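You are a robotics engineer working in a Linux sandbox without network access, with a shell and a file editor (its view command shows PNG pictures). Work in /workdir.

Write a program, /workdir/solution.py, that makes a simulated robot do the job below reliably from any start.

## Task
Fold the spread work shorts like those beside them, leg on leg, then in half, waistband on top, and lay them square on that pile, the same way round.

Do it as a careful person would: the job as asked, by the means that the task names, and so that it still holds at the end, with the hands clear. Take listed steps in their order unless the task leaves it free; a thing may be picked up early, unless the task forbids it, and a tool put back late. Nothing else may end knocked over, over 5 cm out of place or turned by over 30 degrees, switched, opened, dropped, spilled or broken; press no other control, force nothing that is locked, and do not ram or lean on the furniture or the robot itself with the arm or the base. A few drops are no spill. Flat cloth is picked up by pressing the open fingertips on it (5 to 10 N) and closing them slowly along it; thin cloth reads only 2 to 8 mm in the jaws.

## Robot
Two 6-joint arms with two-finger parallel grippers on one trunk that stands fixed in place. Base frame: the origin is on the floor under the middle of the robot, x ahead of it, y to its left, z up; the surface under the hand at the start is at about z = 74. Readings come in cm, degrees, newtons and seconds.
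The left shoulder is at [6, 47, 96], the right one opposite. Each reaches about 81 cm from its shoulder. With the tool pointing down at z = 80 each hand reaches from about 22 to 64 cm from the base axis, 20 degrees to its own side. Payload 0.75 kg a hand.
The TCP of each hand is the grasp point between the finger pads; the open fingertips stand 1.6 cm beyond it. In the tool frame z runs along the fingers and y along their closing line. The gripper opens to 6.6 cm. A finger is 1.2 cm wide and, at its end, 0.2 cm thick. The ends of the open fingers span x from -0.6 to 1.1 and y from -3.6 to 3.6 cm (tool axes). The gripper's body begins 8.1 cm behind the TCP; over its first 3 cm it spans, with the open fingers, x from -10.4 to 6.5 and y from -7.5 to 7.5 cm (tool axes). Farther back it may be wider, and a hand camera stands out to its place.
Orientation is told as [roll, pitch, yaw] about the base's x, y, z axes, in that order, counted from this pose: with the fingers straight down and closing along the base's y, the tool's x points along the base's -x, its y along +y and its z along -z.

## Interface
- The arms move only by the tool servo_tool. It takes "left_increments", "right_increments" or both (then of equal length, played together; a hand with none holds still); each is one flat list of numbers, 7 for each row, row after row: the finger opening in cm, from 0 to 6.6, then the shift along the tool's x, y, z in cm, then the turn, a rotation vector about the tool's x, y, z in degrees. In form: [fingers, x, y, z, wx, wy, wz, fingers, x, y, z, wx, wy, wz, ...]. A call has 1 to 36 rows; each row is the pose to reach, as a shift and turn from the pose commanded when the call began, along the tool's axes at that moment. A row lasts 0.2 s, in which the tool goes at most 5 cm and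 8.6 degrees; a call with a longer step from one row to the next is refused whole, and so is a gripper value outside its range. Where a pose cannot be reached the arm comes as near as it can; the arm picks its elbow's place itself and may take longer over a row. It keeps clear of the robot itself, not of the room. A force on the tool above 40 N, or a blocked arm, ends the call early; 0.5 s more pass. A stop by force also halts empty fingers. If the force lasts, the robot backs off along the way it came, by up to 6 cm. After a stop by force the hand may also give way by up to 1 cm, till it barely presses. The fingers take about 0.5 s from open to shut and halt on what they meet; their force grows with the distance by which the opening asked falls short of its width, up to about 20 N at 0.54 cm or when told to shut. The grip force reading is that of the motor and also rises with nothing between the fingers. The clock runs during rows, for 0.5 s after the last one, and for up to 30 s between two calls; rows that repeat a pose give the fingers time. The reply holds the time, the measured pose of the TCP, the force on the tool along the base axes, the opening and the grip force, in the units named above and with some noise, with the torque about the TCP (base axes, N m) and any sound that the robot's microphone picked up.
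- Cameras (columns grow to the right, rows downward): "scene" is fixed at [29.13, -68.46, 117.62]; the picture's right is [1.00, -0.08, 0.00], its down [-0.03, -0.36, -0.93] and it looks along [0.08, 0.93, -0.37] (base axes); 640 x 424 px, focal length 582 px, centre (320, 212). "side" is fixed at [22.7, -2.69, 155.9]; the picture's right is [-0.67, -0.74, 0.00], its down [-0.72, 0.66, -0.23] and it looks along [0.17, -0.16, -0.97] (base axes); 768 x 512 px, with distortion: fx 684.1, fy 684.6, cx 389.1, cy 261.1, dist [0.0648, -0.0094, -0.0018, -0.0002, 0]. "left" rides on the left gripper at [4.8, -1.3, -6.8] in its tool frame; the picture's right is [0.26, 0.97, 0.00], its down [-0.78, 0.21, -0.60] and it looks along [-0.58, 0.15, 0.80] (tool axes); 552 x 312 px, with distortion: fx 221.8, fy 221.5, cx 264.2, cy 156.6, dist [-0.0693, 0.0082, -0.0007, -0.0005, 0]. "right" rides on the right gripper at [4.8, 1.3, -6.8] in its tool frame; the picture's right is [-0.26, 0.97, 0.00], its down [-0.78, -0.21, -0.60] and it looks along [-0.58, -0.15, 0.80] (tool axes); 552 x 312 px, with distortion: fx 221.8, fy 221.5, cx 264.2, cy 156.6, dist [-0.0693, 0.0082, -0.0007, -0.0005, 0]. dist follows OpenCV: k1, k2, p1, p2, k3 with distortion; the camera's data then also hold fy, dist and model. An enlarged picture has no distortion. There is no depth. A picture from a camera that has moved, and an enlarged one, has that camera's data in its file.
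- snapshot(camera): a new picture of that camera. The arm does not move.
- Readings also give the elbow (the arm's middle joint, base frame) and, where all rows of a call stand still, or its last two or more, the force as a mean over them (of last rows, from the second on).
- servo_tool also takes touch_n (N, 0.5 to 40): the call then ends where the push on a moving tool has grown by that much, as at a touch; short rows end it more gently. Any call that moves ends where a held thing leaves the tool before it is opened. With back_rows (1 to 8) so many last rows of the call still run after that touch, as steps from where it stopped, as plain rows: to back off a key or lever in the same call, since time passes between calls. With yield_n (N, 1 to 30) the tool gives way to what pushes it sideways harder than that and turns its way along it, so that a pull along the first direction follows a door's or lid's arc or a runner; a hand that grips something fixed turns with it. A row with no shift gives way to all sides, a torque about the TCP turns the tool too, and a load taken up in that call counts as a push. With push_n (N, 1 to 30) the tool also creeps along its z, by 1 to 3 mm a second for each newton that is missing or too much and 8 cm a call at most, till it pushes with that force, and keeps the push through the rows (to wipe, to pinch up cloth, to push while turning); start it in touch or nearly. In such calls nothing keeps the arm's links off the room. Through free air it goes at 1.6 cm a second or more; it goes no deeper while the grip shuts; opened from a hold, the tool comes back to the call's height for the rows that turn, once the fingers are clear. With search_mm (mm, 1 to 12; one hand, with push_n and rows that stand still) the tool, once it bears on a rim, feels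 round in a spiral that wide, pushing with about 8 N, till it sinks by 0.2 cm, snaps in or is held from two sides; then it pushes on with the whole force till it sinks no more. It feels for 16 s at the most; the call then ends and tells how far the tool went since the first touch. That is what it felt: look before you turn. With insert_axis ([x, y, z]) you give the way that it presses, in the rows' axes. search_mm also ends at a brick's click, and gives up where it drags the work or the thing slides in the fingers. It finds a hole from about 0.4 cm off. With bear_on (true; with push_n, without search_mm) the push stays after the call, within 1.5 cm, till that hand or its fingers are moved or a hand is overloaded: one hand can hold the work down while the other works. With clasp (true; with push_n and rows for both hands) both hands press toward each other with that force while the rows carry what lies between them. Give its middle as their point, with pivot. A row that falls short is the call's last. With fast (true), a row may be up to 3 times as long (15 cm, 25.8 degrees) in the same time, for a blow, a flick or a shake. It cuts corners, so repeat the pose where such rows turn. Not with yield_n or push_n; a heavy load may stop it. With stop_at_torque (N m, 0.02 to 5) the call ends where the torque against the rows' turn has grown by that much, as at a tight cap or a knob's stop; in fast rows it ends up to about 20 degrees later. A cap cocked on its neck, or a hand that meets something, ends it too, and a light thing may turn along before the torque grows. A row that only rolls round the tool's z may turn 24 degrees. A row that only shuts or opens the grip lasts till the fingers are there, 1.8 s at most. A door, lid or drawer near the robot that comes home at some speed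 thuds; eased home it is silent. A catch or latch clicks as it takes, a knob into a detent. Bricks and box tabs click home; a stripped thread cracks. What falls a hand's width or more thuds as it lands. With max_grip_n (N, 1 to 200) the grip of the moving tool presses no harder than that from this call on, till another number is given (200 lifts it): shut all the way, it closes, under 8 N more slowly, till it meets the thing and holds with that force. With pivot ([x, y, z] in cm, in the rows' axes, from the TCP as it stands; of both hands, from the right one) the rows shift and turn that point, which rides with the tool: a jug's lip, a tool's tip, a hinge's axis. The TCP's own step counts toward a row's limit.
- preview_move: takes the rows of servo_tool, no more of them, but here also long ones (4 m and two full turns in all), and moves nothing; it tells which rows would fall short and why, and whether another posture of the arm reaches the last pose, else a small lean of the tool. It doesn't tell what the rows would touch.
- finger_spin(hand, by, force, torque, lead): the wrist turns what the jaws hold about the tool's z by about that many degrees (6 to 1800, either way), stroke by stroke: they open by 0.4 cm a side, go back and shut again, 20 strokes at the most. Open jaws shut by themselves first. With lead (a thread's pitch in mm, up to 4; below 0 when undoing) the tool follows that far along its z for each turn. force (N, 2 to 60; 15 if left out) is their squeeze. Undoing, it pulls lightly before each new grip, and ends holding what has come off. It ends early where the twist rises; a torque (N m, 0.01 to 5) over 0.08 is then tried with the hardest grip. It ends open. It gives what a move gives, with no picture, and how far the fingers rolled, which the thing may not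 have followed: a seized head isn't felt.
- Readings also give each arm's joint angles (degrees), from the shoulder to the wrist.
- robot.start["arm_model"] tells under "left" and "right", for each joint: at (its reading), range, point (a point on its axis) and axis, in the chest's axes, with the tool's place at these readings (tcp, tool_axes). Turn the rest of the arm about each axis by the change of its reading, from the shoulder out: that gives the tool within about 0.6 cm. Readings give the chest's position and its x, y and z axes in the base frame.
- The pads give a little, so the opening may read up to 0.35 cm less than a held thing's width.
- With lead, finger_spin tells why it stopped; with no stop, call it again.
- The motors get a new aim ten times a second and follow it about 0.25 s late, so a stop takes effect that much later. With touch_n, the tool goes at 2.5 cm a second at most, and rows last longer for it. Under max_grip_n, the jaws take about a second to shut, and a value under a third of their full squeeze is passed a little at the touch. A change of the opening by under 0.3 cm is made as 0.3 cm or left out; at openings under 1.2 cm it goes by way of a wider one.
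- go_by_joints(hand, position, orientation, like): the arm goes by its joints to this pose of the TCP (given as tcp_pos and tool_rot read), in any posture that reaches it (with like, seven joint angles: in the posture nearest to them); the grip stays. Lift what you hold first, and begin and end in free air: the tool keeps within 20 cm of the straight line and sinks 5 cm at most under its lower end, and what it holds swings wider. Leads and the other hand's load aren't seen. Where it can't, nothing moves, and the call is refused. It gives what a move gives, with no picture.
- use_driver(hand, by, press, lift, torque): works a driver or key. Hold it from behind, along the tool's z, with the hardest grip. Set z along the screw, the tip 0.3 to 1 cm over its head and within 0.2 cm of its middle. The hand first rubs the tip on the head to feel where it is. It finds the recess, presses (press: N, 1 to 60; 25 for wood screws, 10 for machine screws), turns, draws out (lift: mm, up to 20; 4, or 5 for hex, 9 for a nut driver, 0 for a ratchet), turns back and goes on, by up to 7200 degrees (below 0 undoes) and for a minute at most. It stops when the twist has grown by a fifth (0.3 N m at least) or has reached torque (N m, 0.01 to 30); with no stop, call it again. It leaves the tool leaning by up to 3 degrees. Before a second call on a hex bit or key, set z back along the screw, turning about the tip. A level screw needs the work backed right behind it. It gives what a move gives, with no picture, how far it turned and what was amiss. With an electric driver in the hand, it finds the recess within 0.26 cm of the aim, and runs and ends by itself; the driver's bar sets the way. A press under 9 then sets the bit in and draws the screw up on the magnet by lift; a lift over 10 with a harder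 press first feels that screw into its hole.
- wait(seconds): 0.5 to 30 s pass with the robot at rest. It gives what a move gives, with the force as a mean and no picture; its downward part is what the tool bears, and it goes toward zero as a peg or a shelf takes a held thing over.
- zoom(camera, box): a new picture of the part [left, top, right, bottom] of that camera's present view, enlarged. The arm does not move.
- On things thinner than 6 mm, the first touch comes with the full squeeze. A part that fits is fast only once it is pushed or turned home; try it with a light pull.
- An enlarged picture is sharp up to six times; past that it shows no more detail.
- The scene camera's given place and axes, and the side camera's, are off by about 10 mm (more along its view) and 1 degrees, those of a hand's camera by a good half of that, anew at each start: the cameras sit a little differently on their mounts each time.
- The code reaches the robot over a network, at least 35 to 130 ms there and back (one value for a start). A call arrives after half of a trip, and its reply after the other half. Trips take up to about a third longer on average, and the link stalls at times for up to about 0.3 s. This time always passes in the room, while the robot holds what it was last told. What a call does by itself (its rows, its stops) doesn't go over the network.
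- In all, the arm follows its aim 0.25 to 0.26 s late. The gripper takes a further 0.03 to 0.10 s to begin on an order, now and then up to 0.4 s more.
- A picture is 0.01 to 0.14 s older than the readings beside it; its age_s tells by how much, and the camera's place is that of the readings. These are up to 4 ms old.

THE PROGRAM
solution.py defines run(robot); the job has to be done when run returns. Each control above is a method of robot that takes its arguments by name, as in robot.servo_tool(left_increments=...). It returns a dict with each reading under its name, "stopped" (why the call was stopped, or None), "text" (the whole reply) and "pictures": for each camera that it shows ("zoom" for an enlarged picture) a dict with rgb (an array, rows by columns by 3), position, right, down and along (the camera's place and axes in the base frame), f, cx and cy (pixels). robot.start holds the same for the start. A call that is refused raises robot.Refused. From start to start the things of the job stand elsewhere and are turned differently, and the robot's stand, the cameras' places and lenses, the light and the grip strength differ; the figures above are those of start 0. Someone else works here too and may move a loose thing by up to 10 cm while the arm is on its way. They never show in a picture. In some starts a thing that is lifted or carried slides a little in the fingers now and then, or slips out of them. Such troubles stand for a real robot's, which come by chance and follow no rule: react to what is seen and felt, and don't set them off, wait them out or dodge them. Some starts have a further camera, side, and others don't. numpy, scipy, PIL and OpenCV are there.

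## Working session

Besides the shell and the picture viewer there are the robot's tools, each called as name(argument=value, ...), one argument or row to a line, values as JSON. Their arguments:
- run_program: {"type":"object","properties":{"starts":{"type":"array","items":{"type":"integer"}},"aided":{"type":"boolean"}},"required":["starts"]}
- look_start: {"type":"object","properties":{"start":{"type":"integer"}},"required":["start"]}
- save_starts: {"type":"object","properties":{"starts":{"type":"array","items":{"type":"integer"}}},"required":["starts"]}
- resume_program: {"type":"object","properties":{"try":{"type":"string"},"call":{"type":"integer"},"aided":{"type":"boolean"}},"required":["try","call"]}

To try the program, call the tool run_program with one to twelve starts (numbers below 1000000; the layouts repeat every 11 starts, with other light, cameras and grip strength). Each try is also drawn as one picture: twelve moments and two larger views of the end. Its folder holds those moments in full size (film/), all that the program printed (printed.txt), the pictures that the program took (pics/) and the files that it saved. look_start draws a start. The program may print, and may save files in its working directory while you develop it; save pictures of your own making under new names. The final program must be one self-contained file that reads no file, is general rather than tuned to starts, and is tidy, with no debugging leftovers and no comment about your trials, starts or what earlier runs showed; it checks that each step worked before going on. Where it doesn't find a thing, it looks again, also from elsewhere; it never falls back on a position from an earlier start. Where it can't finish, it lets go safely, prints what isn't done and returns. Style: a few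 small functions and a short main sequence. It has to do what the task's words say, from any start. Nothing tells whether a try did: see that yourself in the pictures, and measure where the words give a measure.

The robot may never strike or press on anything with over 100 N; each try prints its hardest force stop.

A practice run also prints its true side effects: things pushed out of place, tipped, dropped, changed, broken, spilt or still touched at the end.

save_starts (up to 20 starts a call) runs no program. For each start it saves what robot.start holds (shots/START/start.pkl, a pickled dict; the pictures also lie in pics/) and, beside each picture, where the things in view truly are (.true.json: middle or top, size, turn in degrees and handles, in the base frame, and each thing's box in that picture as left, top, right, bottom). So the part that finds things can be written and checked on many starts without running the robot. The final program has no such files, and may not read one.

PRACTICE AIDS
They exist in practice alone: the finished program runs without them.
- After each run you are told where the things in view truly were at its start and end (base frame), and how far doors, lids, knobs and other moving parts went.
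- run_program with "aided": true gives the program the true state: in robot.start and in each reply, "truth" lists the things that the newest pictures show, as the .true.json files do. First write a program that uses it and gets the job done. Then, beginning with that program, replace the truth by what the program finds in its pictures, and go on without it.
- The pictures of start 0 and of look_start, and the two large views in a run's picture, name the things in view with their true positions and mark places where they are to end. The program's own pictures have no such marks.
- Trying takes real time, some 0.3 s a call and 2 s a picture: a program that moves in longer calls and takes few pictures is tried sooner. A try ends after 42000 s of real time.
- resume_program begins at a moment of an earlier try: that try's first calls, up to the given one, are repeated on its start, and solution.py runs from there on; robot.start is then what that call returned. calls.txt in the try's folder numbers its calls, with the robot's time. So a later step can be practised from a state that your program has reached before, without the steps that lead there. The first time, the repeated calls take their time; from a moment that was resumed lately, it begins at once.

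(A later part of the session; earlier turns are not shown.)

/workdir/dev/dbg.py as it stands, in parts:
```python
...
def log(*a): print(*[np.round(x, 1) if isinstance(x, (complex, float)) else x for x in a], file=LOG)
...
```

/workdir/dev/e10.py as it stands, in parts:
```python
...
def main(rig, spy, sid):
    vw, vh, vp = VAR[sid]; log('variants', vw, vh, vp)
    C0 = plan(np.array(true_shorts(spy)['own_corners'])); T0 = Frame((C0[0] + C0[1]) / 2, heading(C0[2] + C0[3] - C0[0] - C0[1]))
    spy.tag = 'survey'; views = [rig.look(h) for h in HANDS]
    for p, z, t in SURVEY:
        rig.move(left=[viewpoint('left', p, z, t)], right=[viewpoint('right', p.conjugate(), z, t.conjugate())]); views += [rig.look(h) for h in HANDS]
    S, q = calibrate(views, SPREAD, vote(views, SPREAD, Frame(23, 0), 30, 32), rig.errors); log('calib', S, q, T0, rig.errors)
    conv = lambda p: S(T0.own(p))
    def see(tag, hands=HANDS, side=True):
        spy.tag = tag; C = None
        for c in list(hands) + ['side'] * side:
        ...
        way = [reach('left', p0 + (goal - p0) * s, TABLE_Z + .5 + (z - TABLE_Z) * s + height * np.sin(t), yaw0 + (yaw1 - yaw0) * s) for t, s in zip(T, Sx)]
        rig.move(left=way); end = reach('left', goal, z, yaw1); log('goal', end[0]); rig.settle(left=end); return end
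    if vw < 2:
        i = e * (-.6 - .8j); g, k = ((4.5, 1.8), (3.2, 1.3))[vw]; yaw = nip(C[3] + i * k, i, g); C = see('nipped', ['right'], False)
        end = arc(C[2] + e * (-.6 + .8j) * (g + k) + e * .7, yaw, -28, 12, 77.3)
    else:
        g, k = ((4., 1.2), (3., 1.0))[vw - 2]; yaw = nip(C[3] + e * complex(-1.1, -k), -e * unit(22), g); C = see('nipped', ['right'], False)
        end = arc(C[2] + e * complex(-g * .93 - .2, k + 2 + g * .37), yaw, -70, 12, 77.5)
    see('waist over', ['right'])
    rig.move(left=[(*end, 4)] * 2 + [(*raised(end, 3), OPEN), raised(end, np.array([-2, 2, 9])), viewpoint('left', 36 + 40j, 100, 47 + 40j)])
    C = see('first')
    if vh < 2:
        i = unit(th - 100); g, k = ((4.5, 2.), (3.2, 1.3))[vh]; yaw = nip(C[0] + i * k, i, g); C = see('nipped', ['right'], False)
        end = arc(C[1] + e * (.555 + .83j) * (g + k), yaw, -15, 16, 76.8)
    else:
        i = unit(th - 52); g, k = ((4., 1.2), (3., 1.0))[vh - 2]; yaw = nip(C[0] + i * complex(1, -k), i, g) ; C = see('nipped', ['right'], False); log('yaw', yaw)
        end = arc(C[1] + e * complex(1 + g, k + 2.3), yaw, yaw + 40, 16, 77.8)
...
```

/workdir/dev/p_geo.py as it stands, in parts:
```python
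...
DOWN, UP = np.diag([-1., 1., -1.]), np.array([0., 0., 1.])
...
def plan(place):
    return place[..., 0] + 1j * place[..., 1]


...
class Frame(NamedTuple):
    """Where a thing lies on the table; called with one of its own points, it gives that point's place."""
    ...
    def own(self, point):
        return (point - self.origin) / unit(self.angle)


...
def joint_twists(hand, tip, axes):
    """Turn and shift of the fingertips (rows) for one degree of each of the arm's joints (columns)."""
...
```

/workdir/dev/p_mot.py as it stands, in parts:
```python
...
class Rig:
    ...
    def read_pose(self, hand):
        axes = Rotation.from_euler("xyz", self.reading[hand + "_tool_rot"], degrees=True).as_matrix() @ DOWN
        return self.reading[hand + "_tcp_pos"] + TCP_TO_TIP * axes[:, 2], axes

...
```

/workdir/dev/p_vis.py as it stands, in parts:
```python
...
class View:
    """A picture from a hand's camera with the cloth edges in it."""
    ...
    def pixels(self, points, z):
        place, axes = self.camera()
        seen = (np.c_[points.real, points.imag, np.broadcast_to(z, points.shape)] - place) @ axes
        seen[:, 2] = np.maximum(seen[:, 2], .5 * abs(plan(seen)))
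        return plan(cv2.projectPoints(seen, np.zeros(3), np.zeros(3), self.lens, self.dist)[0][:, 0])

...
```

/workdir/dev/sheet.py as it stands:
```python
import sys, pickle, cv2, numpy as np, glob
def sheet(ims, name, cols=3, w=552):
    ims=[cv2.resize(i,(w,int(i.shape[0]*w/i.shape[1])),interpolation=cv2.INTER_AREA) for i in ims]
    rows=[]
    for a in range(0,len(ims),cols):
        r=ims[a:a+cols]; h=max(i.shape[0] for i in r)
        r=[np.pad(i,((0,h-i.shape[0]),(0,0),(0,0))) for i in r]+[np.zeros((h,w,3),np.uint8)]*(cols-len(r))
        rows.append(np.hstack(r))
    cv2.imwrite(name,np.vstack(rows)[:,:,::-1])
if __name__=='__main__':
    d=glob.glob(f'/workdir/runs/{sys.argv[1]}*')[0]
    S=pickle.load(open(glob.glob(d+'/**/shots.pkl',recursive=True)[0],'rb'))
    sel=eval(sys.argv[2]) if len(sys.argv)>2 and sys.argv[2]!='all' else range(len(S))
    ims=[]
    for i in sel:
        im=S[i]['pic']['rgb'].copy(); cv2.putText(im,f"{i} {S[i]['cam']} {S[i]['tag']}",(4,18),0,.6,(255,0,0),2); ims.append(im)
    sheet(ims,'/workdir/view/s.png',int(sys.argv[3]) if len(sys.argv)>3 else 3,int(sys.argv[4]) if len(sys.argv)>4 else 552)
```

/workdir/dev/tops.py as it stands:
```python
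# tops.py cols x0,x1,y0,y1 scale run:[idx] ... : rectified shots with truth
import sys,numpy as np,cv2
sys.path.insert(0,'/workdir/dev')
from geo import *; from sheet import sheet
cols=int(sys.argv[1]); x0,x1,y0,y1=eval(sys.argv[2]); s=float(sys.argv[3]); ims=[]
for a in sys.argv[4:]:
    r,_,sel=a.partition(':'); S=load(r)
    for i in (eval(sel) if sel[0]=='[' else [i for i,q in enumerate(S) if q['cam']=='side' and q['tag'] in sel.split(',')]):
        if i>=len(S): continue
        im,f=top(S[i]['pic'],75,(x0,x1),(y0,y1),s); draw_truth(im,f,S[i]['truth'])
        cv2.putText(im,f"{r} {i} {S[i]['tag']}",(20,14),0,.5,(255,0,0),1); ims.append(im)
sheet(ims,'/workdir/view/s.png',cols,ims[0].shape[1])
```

```bash
cd /workdir && cat > dev/tv.py <<'E'
# tv.py cols x0,x1,y0,y1 scale z cam tags run ... : calibrated top views from hand cameras
import sys,pickle,glob; sys.path.insert(0,'/workdir/dev')
exec(open('/workdir/dev/p_geo.py').read()+open('/workdir/dev/p_vis.py').read())
from sheet import sheet
def rd(st,h):
    R=Rotation.from_euler('xyz',st[h+'_tool_rot'],degrees=True).as_matrix()@DOWN
    return st[h+'_tcp_pos']+1.6*R[:,2],R
def load(n): return pickle.load(open(glob.glob(f'/workdir/runs/{n}/shots.pkl')[0],'rb'))
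def view(q): return View(q['cam'],q['pic'],rd(q['state'],q['cam']),q['errors'])
def topview(v,F,box,s,z):
    x0,x1,y0,y1=box; X,Y=np.meshgrid(np.arange(x1,x0,-1/s),np.arange(y1,y0,-1/s),indexing='ij')
    p=v.pixels(F(X+1j*Y).ravel(),z).reshape(X.shape)
    return cv2.remap(v.picture['rgb'],np.float32(p.real),np.float32(p.imag),cv2.INTER_LINEAR),lambda p:(int((y1-F.own(p).imag)*s),int((x1-F.own(p).real)*s))
def shorts(q):
    T=[t for t in q['truth'] or [] if 'own_corners' in t]
    return T[0] if T else None
if __name__=='__main__':
    cols=int(sys.argv[1]); box=eval(sys.argv[2]); s=float(sys.argv[3]); z=float(sys.argv[4]); ims=[]
    for r in sys.argv[7:]:
        for q in load(r):
            if q['cam'] in sys.argv[5] and q['tag'] in sys.argv[6].split(',') and not q['zoom']:
                im,f=topview(view(q),Frame(0,0),box,s,z); T=shorts(q)
                for c in (T['own_corners']+[T['neck']] if T else []): cv2.circle(im,f(complex(*c[:2])),2,(255,0,0),-1)
                cv2.putText(im,f"{r[4:]} {q['tag']}",(4,14),0,.5,(255,0,0),1); ims.append(im)
    sheet(ims,'/workdir/view/s.png',cols,ims[0].shape[1])
E
cat > dev/raw.py <<'E'
# raw.py cols w cam tags pick run ... : raw pictures (pick: python index expr on the matches; cam 'zoom' for zooms)
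import sys; sys.path.insert(0,'/workdir/dev')
from tv import *
ims=[]
for r in sys.argv[6:]:
    Q=[q for q in load(r) if ('zoom' if q['zoom'] else q['cam']) in sys.argv[3].split(',') and q['tag'] in sys.argv[4].split(',')]
    for q in eval('Q'+sys.argv[5]):
        im=q['pic']['rgb'].copy(); cv2.putText(im,f"{r[4:]} {q['tag']} #{q['call']}",(4,22),0,im.shape[1]/800,(255,0,0),2); ims.append(im)
sheet(ims,'/workdir/view/s.png',int(sys.argv[1]),int(sys.argv[2]))
E
python3 dev/raw.py 3 552 right end "[:1]" 015_start{7,18,29,51,2,3,4,6,8,10,5}
```

```text
(no output)
```

View /workdir/view/s.png

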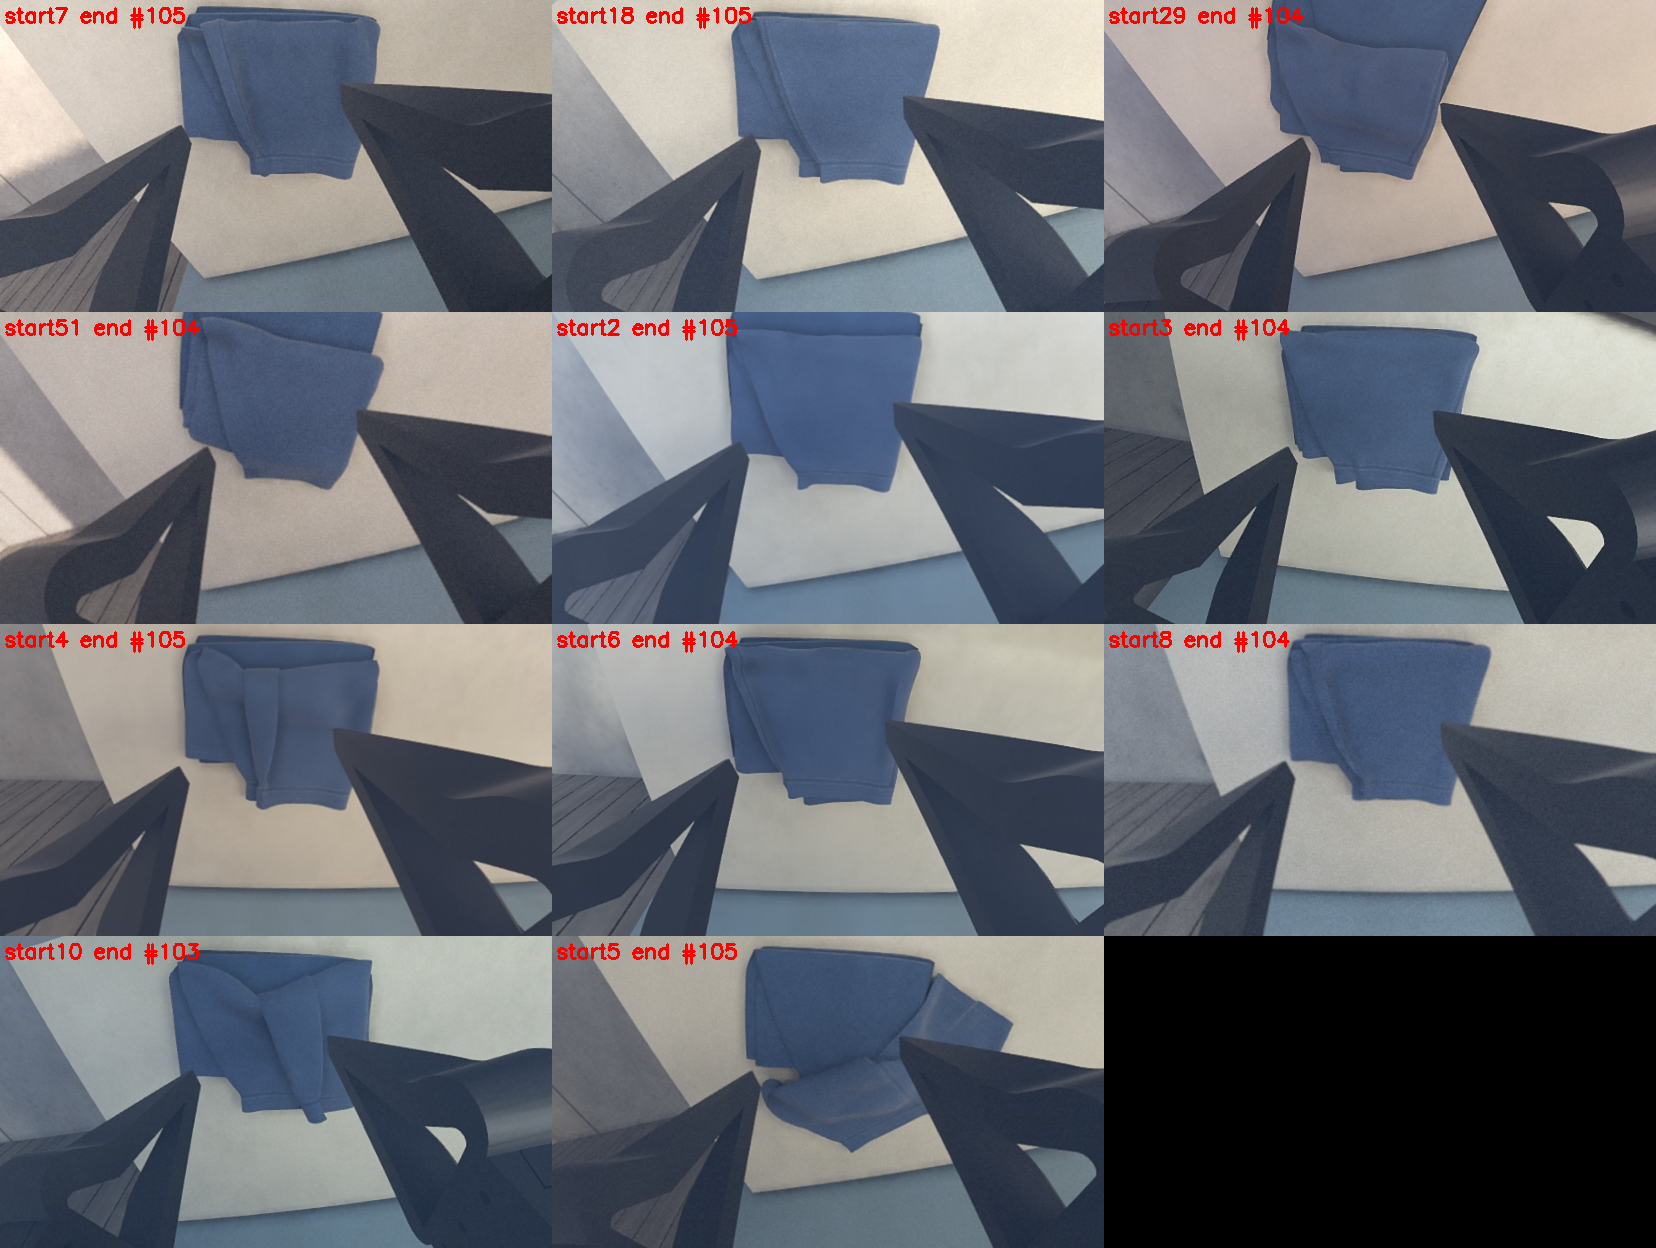

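```bash
cd /workdir
python3 dev/tv.py 6 16,76,-12,34 5.8 75 left "leg on leg" 015_start{7,18,29,51,2,3,4,6,8,10,5}; cp view/s.png view/a.png;  python3 dev/tv.py 6 16,76,-12,60 3.8 75 left "first" 015_start{7,18,29,51,2,3,4,6,8,10,5}; for s in 7 18 29 51 2 3 4 6 8 10 5; do echo "== $s $(grep ^variants runs/015_start$s/log.txt)"; grep -E "^first|^leg on" runs/015_start$s/log.txt | sed "s/'corners.*'top_z//;s/{'centre[^]]*\]//"; grep -A5 "^fold nipped" runs/015_start$s/log.txt | grep -o "gap=[0-9.]*" | tr '\n' ' ' ; echo; done
```

```text
== 7 variants 0 0 10
first , ': 77.8, 'own_corners': [[44.7, 53.1, 75.2], [21.7, -4.1, 74.4], [69.7, 7.2, 74.5], [67.9, 12.9, 76.0]], 'lies_open': 0.75, 'neck': [70.0, 26.6, 74.2]}
leg on leg , ': 78.7, 'own_corners': [[23.1, -3.1, 76.9], [21.7, -4.2, 74.2], [69.7, 7.3, 74.4], [66.0, 9.7, 76.6]], 'lies_open': 0.5, 'neck': [69.1, 25.3, 77.0]}
gap=0.69 gap=0.45 gap=0.69 gap=0.45 gap=0.69 gap=0.45 gap=0.69 gap=0.45 
== 18 variants 2 2 10
first , ': 77.2, 'own_corners': [[46.9, 52.4, 74.9], [22.0, -4.3, 74.4], [70.1, 6.6, 74.5], [69.3, 11.9, 76.6]], 'lies_open': 0.75, 'neck': [70.4, 26.5, 74.2]}
leg on leg , ': 78.0, 'own_corners': [[24.4, -0.9, 76.5], [22.0, -4.4, 74.3], [70.1, 6.6, 74.5], [68.7, 10.0, 76.8]], 'lies_open': 0.52, 'neck': [70.0, 26.5, 74.4]}
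gap=0.73 gap=0.52 gap=0.73 gap=0.52 gap=0.73 gap=0.52 gap=0.73 gap=0.52 
== 29 variants 1 1 7
first , ': 77.6, 'own_corners': [[46.4, 51.7, 74.5], [21.8, -4.1, 74.4], [69.8, 7.2, 74.5], [69.4, 11.2, 76.2]], 'lies_open': 0.73, 'neck': [70.0, 24.1, 76.1]}
leg on leg , ': 77.4, 'own_corners': [[21.9, -2.9, 77.4], [21.7, -4.1, 74.2], [69.8, 7.2, 74.3], [66.7, 5.6, 76.3]], 'lies_open': 0.53, 'neck': [69.7, 23.4, 76.4]}
gap=0.67 gap=0.83 gap=0.67 gap=0.83 gap=0.67 gap=0.79 gap=0.67 gap=0.79 
== 51 variants 2 2 14
first , ': 77.9, 'own_corners': [[46.4, 52.9, 74.4], [21.7, -4.3, 74.4], [69.7, 7.0, 74.5], [67.8, 12.1, 77.0]], 'lies_open': 0.74, 'neck': [69.7, 25.7, 75.7]}
leg on leg , ': 78.3, 'own_corners': [[26.2, -7.3, 76.0], [21.7, -4.3, 74.3], [69.7, 7.0, 74.4], [65.5, 7.1, 77.1]], 'lies_open': 0.5, 'neck': [69.6, 25.2, 76.2]}
gap=0.6 gap=0.79 gap=0.59 gap=0.79 gap=0.59 gap=0.78 gap=0.59 gap=0.77 
== 2 variants 2 2 7
first , ': 77.9, 'own_corners': [[49.2, 53.3, 74.4], [21.9, -3.7, 74.4], [70.0, 6.8, 74.5], [68.5, 10.7, 77.4]], 'lies_open': 0.74, 'neck': [70.1, 24.9, 76.0]}
leg on leg , ': 79.0, 'own_corners': [[25.3, 0.4, 78.3], [21.9, -3.7, 74.3], [70.0, 6.8, 74.5], [65.8, 6.2, 77.1]], 'lies_open': 0.5, 'neck': [70.2, 24.7, 76.1]}
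gap=0.79 gap=0.67 gap=0.79 gap=0.67 gap=0.79 gap=0.63 gap=0.77 gap=0.63 
== 3 variants 0 1 14
first , ': 77.8, 'own_corners': [[45.4, 52.1, 74.5], [20.5, -3.2, 74.4], [68.9, 6.8, 74.5], [68.4, 12.6, 75.7]], 'lies_open': 0.72, 'neck': [69.2, 22.1, 76.3]}
leg on leg , ': 77.2, 'own_corners': [[20.4, -2.2, 77.2], [20.5, -3.2, 74.2], [68.9, 6.8, 74.3], [65.2, 3.8, 76.2]], 'lies_open': 0.52, 'neck': [69.1, 21.7, 76.2]}
gap=0.45 gap=0.96 gap=0.45 gap=0.96 gap=0.45 gap=0.66 gap=0.42 gap=0.66 
== 4 variants 2 2 10
first , ': 77.1, 'own_corners': [[49.1, 53.4, 74.6], [24.8, -4.3, 74.4], [72.1, 8.5, 74.5], [71.1, 12.4, 76.8]], 'lies_open': 0.74, 'neck': [71.6, 28.4, 74.2]}
leg on leg , ': 78.5, 'own_corners': [[28.0, -0.3, 77.7], [24.5, -4.4, 74.3], [72.1, 8.6, 74.5], [70.2, 10.0, 76.5]], 'lies_open': 0.49, 'neck': [70.8, 27.9, 75.5]}
gap=0.43 gap=0.38 gap=0.43 gap=0.38 gap=0.43 gap=0.38 gap=0.42 gap=0.38 
== 6 variants 1 0 10
first , ': 77.4, 'own_corners': [[46.8, 51.1, 75.3], [20.4, -3.7, 74.4], [69.0, 5.3, 74.5], [68.1, 10.4, 76.2]], 'lies_open': 0.74, 'neck': [70.1, 24.8, 74.2]}
leg on leg , ': 78.5, 'own_corners': [[22.7, 0.1, 76.7], [20.3, -3.8, 74.2], [68.8, 5.4, 74.4], [64.7, 6.0, 76.9]], 'lies_open': 0.5, 'neck': [68.6, 22.3, 77.8]}
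gap=0.7 gap=0.74 gap=0.67 gap=0.74 gap=0.67 gap=0.7 gap=0.67 gap=0.7 
== 8 variants 3 3 10
first , ': 77.4, 'own_corners': [[46.6, 53.3, 74.7], [21.8, -3.4, 74.4], [69.7, 8.4, 74.5], [68.5, 12.3, 77.1]], 'lies_open': 0.74, 'neck': [69.6, 28.2, 74.3]}
leg on leg , ': 77.6, 'own_corners': [[23.2, 1.2, 75.3], [21.8, -3.4, 74.3], [69.8, 8.4, 74.5], [67.1, 10.9, 77.4]], 'lies_open': 0.52, 'neck': [69.5, 28.3, 74.6]}
gap=0.74 gap=0.62 gap=0.74 gap=0.47 gap=0.74 gap=0.47 gap=0.7 gap=0.47 
== 10 variants 3 3 14
first , ': 75.6, 'own_corners': [[23.0, 59.0, 74.2], [21.6, -3.9, 74.4], [69.4, 6.9, 74.5], [69.6, 46.3, 74.9]], 'lies_open': 1.0, 'neck': [69.8, 26.8, 74.2]}
leg on leg , ': 77.9, 'own_corners': [[24.9, -0.1, 76.0], [21.6, -3.9, 74.4], [69.5, 7.1, 74.5], [58.3, 34.0, 75.0]], 'lies_open': 0.56, 'neck': [69.6, 27.0, 74.2]}
gap=0.76 gap=0.41 gap=0.76 gap=0.41 gap=0.76 gap=0.39 gap=0.76 gap=0.39 
== 5 variants 1 2 7
first , ': 77.5, 'own_corners': [[48.0, 52.6, 74.7], [22.9, -3.6, 74.4], [70.9, 7.8, 74.5], [70.3, 12.0, 76.6]], 'lies_open': 0.74, 'neck': [71.1, 27.4, 74.2]}
leg on leg , ': 78.0, 'own_corners': [[26.3, 1.2, 76.0], [22.9, -3.7, 74.2], [70.9, 7.8, 74.3], [69.2, 8.3, 77.1]], 'lies_open': 0.5, 'neck': [70.5, 26.1, 76.4]}
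gap=0.49 gap=0.28 gap=0.45 gap=0.28 gap=0.45 gap=0.28 gap=0.45 gap=0.28 
```

View /workdir/view/a.png

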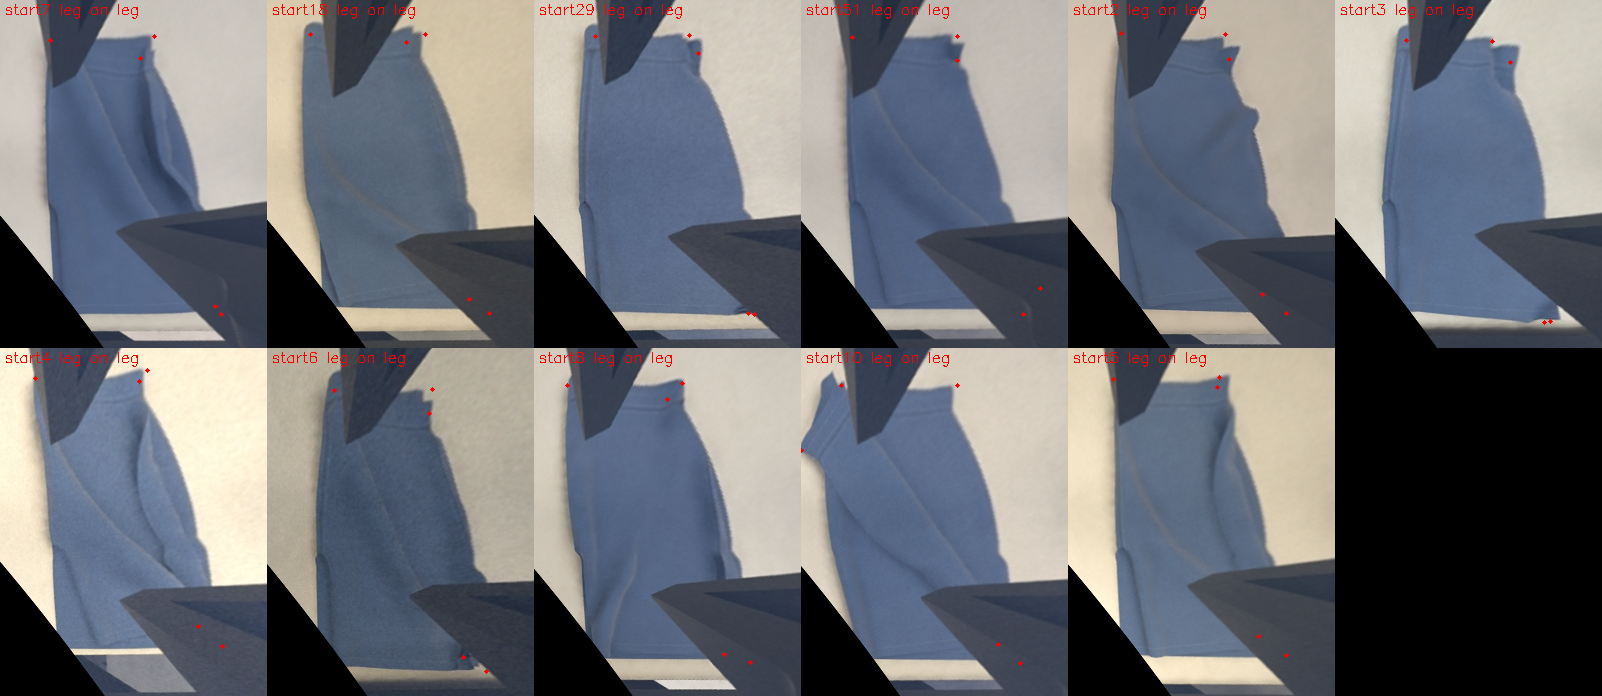

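View /workdir/view/s.png

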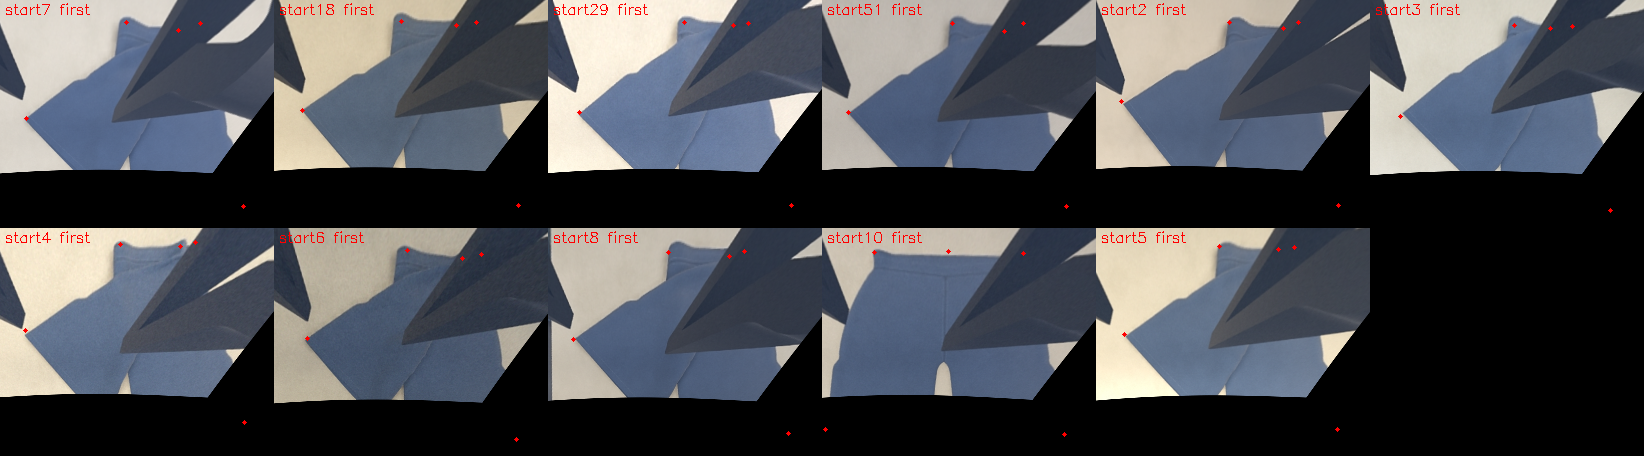

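```bash
cd /workdir && python3 dev/raw.py 4 420 right "leg on leg" "[:1]" 015_start{7,18,29,51,2,3,4,6,8,10,5}; cp view/s.png view/a.png; python3 dev/tops.py 6 15,78,-18,35 5 "015_start7:hem over,leg on leg,laid" "015_start18:hem over,leg on leg,laid" "015_start29:hem over,leg on leg,laid" "015_start51:hem over,leg on leg,laid"; sed -n '/^shifted/,/^packet/p' runs/015_start7/log.txt | grep -v "^[a-z ]* {" | cut -c1-200
```

```text
  #30 t=30.0 (3.2) n=11 L [68.2 42.4 77.6] rot=[ -1 -14 -35] F=[-8  1  2] gap=4.5  
  #31 t=30.7 (0.7) n=1 L [67.9 43.  75.6] rot=[ -1 -14 -35] F=[ 3 -1  3] gap=4.5  
  #32 t=34.1 (3.4) n=14 L [67.4 42.8 74.7] rot=[  0 -15 -34] F=[12  2  9] gap=0.57 push 
  #34 t=38.1 (4.0) n=17 L [65.7 11.6 77.6] rot=[ -4 -32 -25] F=[3 0 2] gap=0.27  
goal [67.2 12.7 77.3]
  #35 t=38.9 (0.8) n=1 L [66.7 12.  77.3] rot=[ -4 -35 -25] F=[2 0 3] gap=0.27  
  #36 t=39.9 (1.0) n=1 L [67.  12.7 76.9] rot=[ -3 -34 -25] F=[-7  4  4] gap=0.27  
  #39 t=43.6 (3.7) n=15 L [35.7 40.1 99.6] rot=[ -1  -2 -12] F=[ 6 -3  2] gap=6.57  
  #43 t=46.4 (2.8) n=9 L [43.7 49.3 76.6] rot=[ 0  0 -7] F=[-3 -1  2] gap=4.47  
  #44 t=47.1 (0.7) n=1 L [44.  49.2 75.3] rot=[-1  1 -8] F=[-7 -1  3] gap=4.47  
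  #45 t=50.5 (3.4) n=14 L [45.1 48.1 74.4] rot=[ 0 -2 -7] F=[ 5  4 11] gap=0.6 push 
  #47 t=55.9 (5.4) n=24 L [25.1  1.1 78.5] rot=[  0   2 -13] F=[-3 11  1] gap=0.33  
goal [25.9  1.4 76.8]
  #48 t=56.7 (0.8) n=1 L [25.7  0.7 77.2] rot=[ -1   0 -13] F=[ 1 -1  3] gap=0.33  
  #49 t=57.5 (0.8) n=1 L [25.6  1.2 76.7] rot=[  0   0 -13] F=[ 2 -2  3] gap=0.33  
  #52 t=62.2 (4.7) n=20 L [ 36.3  30.2 101.5] rot=[  1  -8 -63] F=[ 7 -4  3] gap=6.57  
  #57 t=64.4 (2.2) n=7 L [41.8 23.8 88.2] rot=[ -2 -25 -88] F=[-8  2  1] gap=6.57 n=7 R [42.1  1.7 87.9] rot=[  1 -11  90] F=[-12 -16  -3] gap=6.6  
  #58 t=66.0 (1.6) n=5 L [43.  23.3 77.1] rot=[ -1 -26 -88] F=[ 2 -1  3] gap=6.57 n=5 R [42.8  1.9 77. ] rot=[ 0 -9 89] F=[ 0 -1  3] gap=6.6  
  #59 t=66.7 (0.7) n=1 L [42.5 23.7 75.8] rot=[ -1 -25 -88] F=[ 1 -2  4] gap=6.57 n=1 R [42.3  1.7 75.8] rot=[ 0 -8 90] F=[3 2 2] gap=6.6  
  #60 t=71.7 (5.0) n=14 L [43.2 23.8 74.9] rot=[ -1 -26 -87] F=[-2  2 14] gap=0.99 n=14 R [42.4  2.6 74.1] rot=[-1 -9 91] F=[ -6 -10  13] gap=0.48 push 
  #62 t=73.2 (1.5) n=4 L [43.8 24.  80.4] rot=[ 18 -12 -91] F=[-1 -1 -6] gap=0.69 n=4 R [43.7  0.7 78.9] rot=[-4 -4 91] F=[ 0  2 -6] gap=0.45  
  #63 t=74.5 (1.3) n=4 L [49.6 23.8 90.7] rot=[ 21 -12 -90] F=[ 1 -2 -6] gap=0.69 n=4 R [49.6  0.9 90.6] rot=[-14 -14  91] F=[-1  2 -7] gap=0.45  
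  #64 t=75.9 (1.4) n=4 L [ 55.1  23.5 104.7] rot=[ 22 -12 -91] F=[-12   3  -6] gap=0.69 n=4 R [ 55.1   1.2 103.9] rot=[-34 -28  98] F=[ 7 10 -1] gap=0.45  
  #67 t=77.6 (1.7) n=5 L [ 62.6  14.  103. ] rot=[ 29 -17 -93] F=[-18  10  -8] gap=0.69 n=5 R [ 62.3  -8.6 103.4] rot=[-36 -21  97] F=[14 10  0] gap=0.45  
  #68 t=81.8 (4.2) n=18 L [35.2 14.2 77.3] rot=[ 17 -20 -90] F=[ 6 -6 -4] gap=0.69 n=18 R [35.1 -9.1 78.2] rot=[-7 -7 91] F=[ 6 10 -5] gap=0.45  
  #69 t=84.7 (2.9) n=11 L [ 39.9  22.1 101.8] rot=[  2 -13 -80] F=[-7  3 -4] gap=6.6  
packet -1.7 neck (22.8+25.2j) corners [12.6-3.6j 14.5-6.1j 22.8+5.4j 22.7+9.3j]
```

View /workdir/view/a.png

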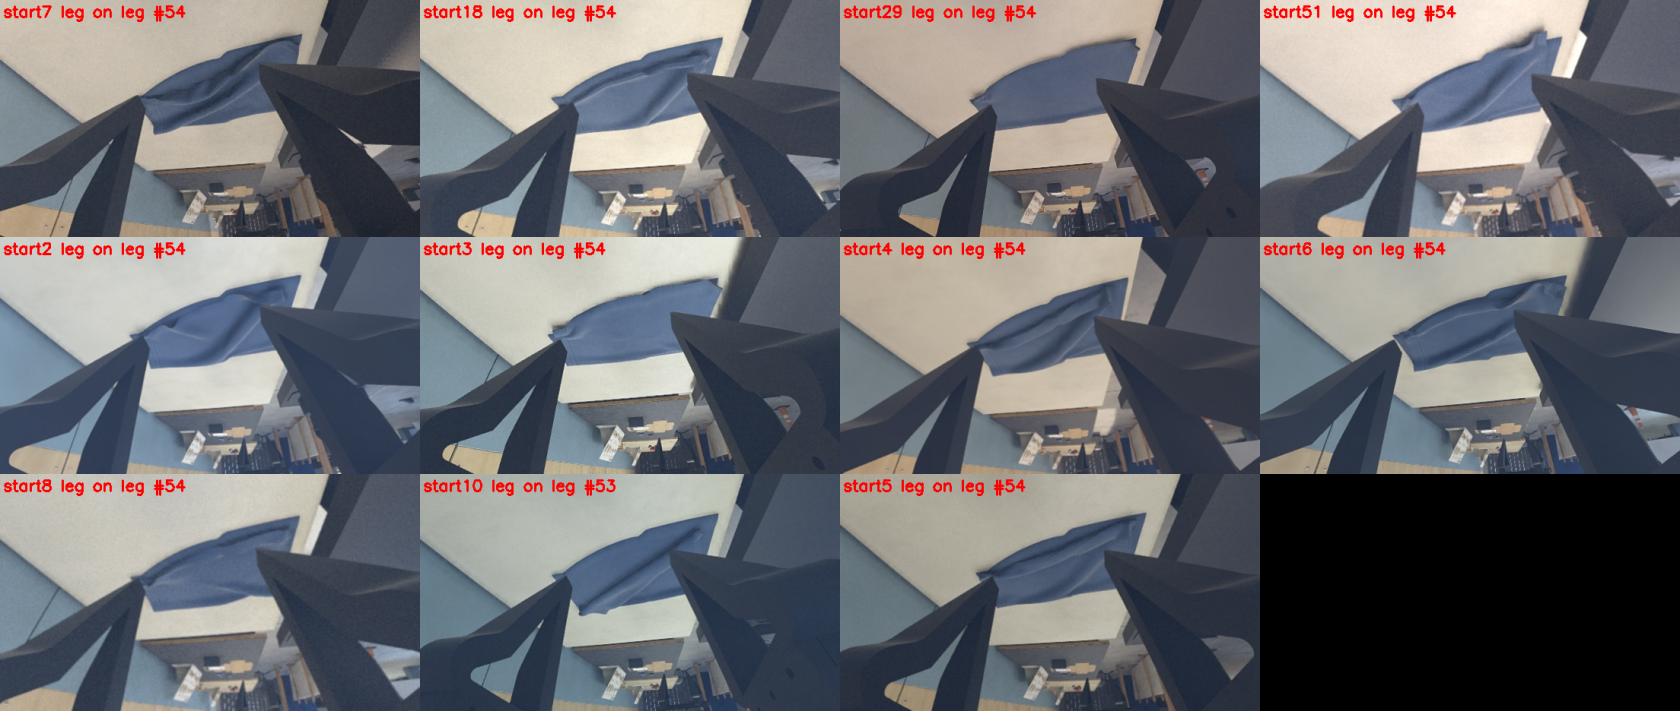

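View /workdir/view/s.png

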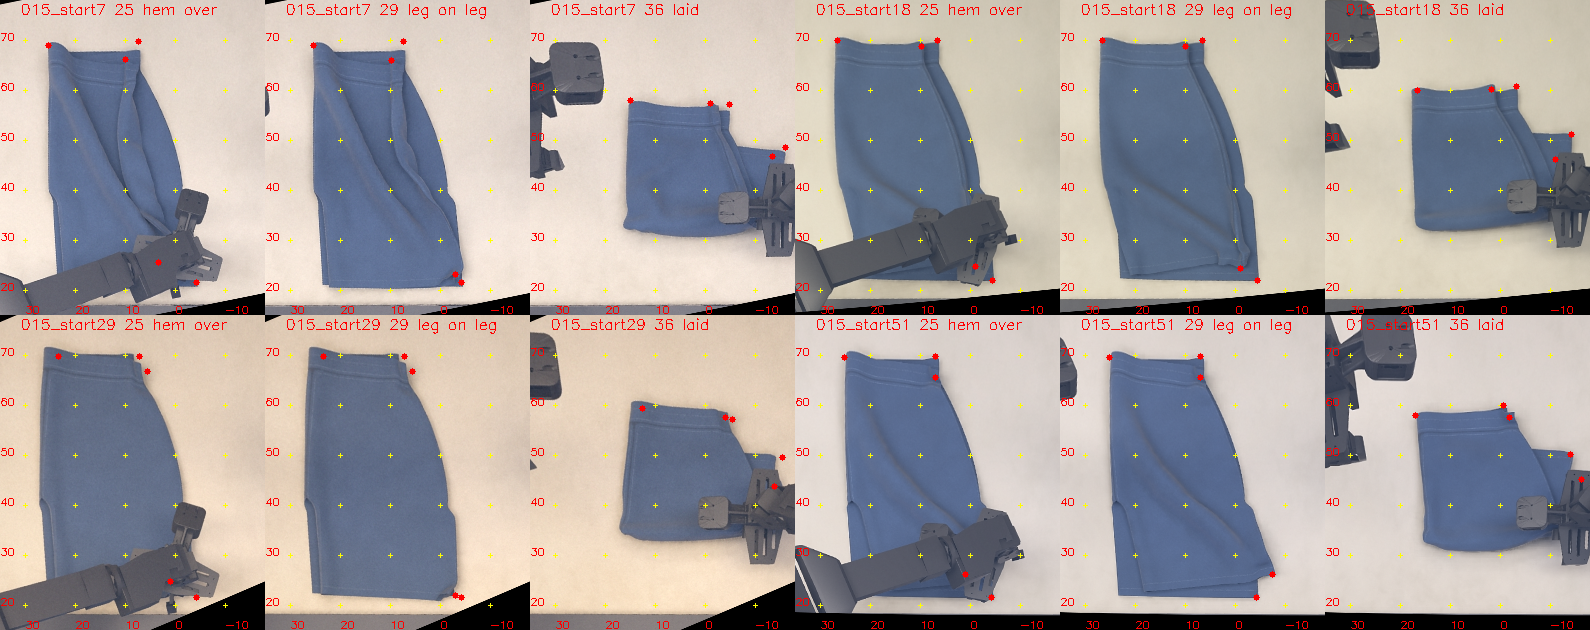

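```bash
cd /workdir && python3 - <<'E'
import sys,re; sys.path.insert(0,'dev')
from tv import *
np.set_printoptions(precision=1,suppress=True,linewidth=220)
f=lambda c:'(%.1f,%.1f)'%(c.real,c.imag)
for s in (7,3,29,6,5,18,51,2,4,8,10):
    S=load(f'015_start{s}'); L=open(f'runs/015_start{s}/log.txt').read()
    T={}
    for q in S:
        if shorts(q) and q['tag'] in('shifted','nipped','waist over','first','hem over','leg on leg'):
            k=q['tag']+('2' if q['tag']=='nipped' and 'first' in T else ''); t=shorts(q); v=rd(q['state'],'left'); tw=joint_twists('left',*v)@q['errors']['left'][:6]
            T[k]=(plan(np.array(t['own_corners']+[t['neck']])),plan(v[0]+tw[3:]),q['state']['left_finger_gap'],np.array(t['own_corners']+[t['neck']])[:,2])
    m=re.search(r'calib Frame\(origin=np.complex128\((.*?)\), angle=np.float64\((.*?)\)\).*?origin=np.complex128\((.*?)\), angle=np.float64\((.*?)\)',L); Sv=Frame(complex(m[1]),float(m[2])); T0=Frame(complex(m[3]),float(m[4]))
    cv=lambda p:T0(Sv.own(p))
    g=re.findall(r'gap=([\d.]+)',L[L.index('shifted {'):L.index('waist over {')]); g2=re.findall(r'gap=([\d.]+)',L[L.index('first {'):L.index('hem over {')])
    a,b,c,d=T['shifted'],T['nipped'],T['waist over'],T['first']
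    print(s,re.search('variants.*',L)[0][9:12],'W gaps',g[2:],'tip-W+0',f(cv(b[1])-a[0][3]),'W+ moved',f(b[0][3]-a[0][3]),'neck moved',f(b[0][4]-a[0][4]),'| tip-W-',f(cv(c[1])-c[0][2]),'W+ - tip',f(c[0][3]-cv(c[1])),'neck-W-',f(d[0][4]-d[0][2]),d[3][4])
    a,b,c,d=T['first'],T['nipped2'],T['hem over'],T['leg on leg']
    print('       H gaps',g2[2:],'tip-H+0',f(cv(b[1])-a[0][0]),'H+ moved',f(b[0][0]-a[0][0]),'| tip-H-',f(cv(c[1])-c[0][1]),'H+ - tip',f(c[0][0]-cv(c[1])),'H+-H-',f(d[0][0]-d[0][1]),'W+-W-',f(d[0][3]-d[0][2]),'neck-W-',f(d[0][4]-d[0][2]))
E
python3 dev/raw.py 4 420 right "waist over" "[:1]" 015_start{7,3,29,6,5,18,51,2,4,8}; for s in 7 18 29 51 62 84; do grep -E "touched|carried" runs/011_start$s/log.txt | sed -n 2,5p | grep -o "gap=.*" | tr '\n' ' '; echo; done
```

```text
gap=0.45 gap=0.45 gap=0.45 gap=0.45 
gap=0.65 gap=0.42 gap=0.36 gap=0.36 
gap=0.65 gap=0.41 gap=0.56 gap=0.5 
gap=0.65 gap=0.43 gap=0.74 gap=0.36 
gap=0.61 gap=0.58 gap=0.47 gap=0.47 
gap=0.61 gap=0.57 gap=0.36 gap=0.36 Traceback (most recent call last):
  File "<stdin>", line 12, in <module>
TypeError: 'NoneType' object is not subscriptable
```

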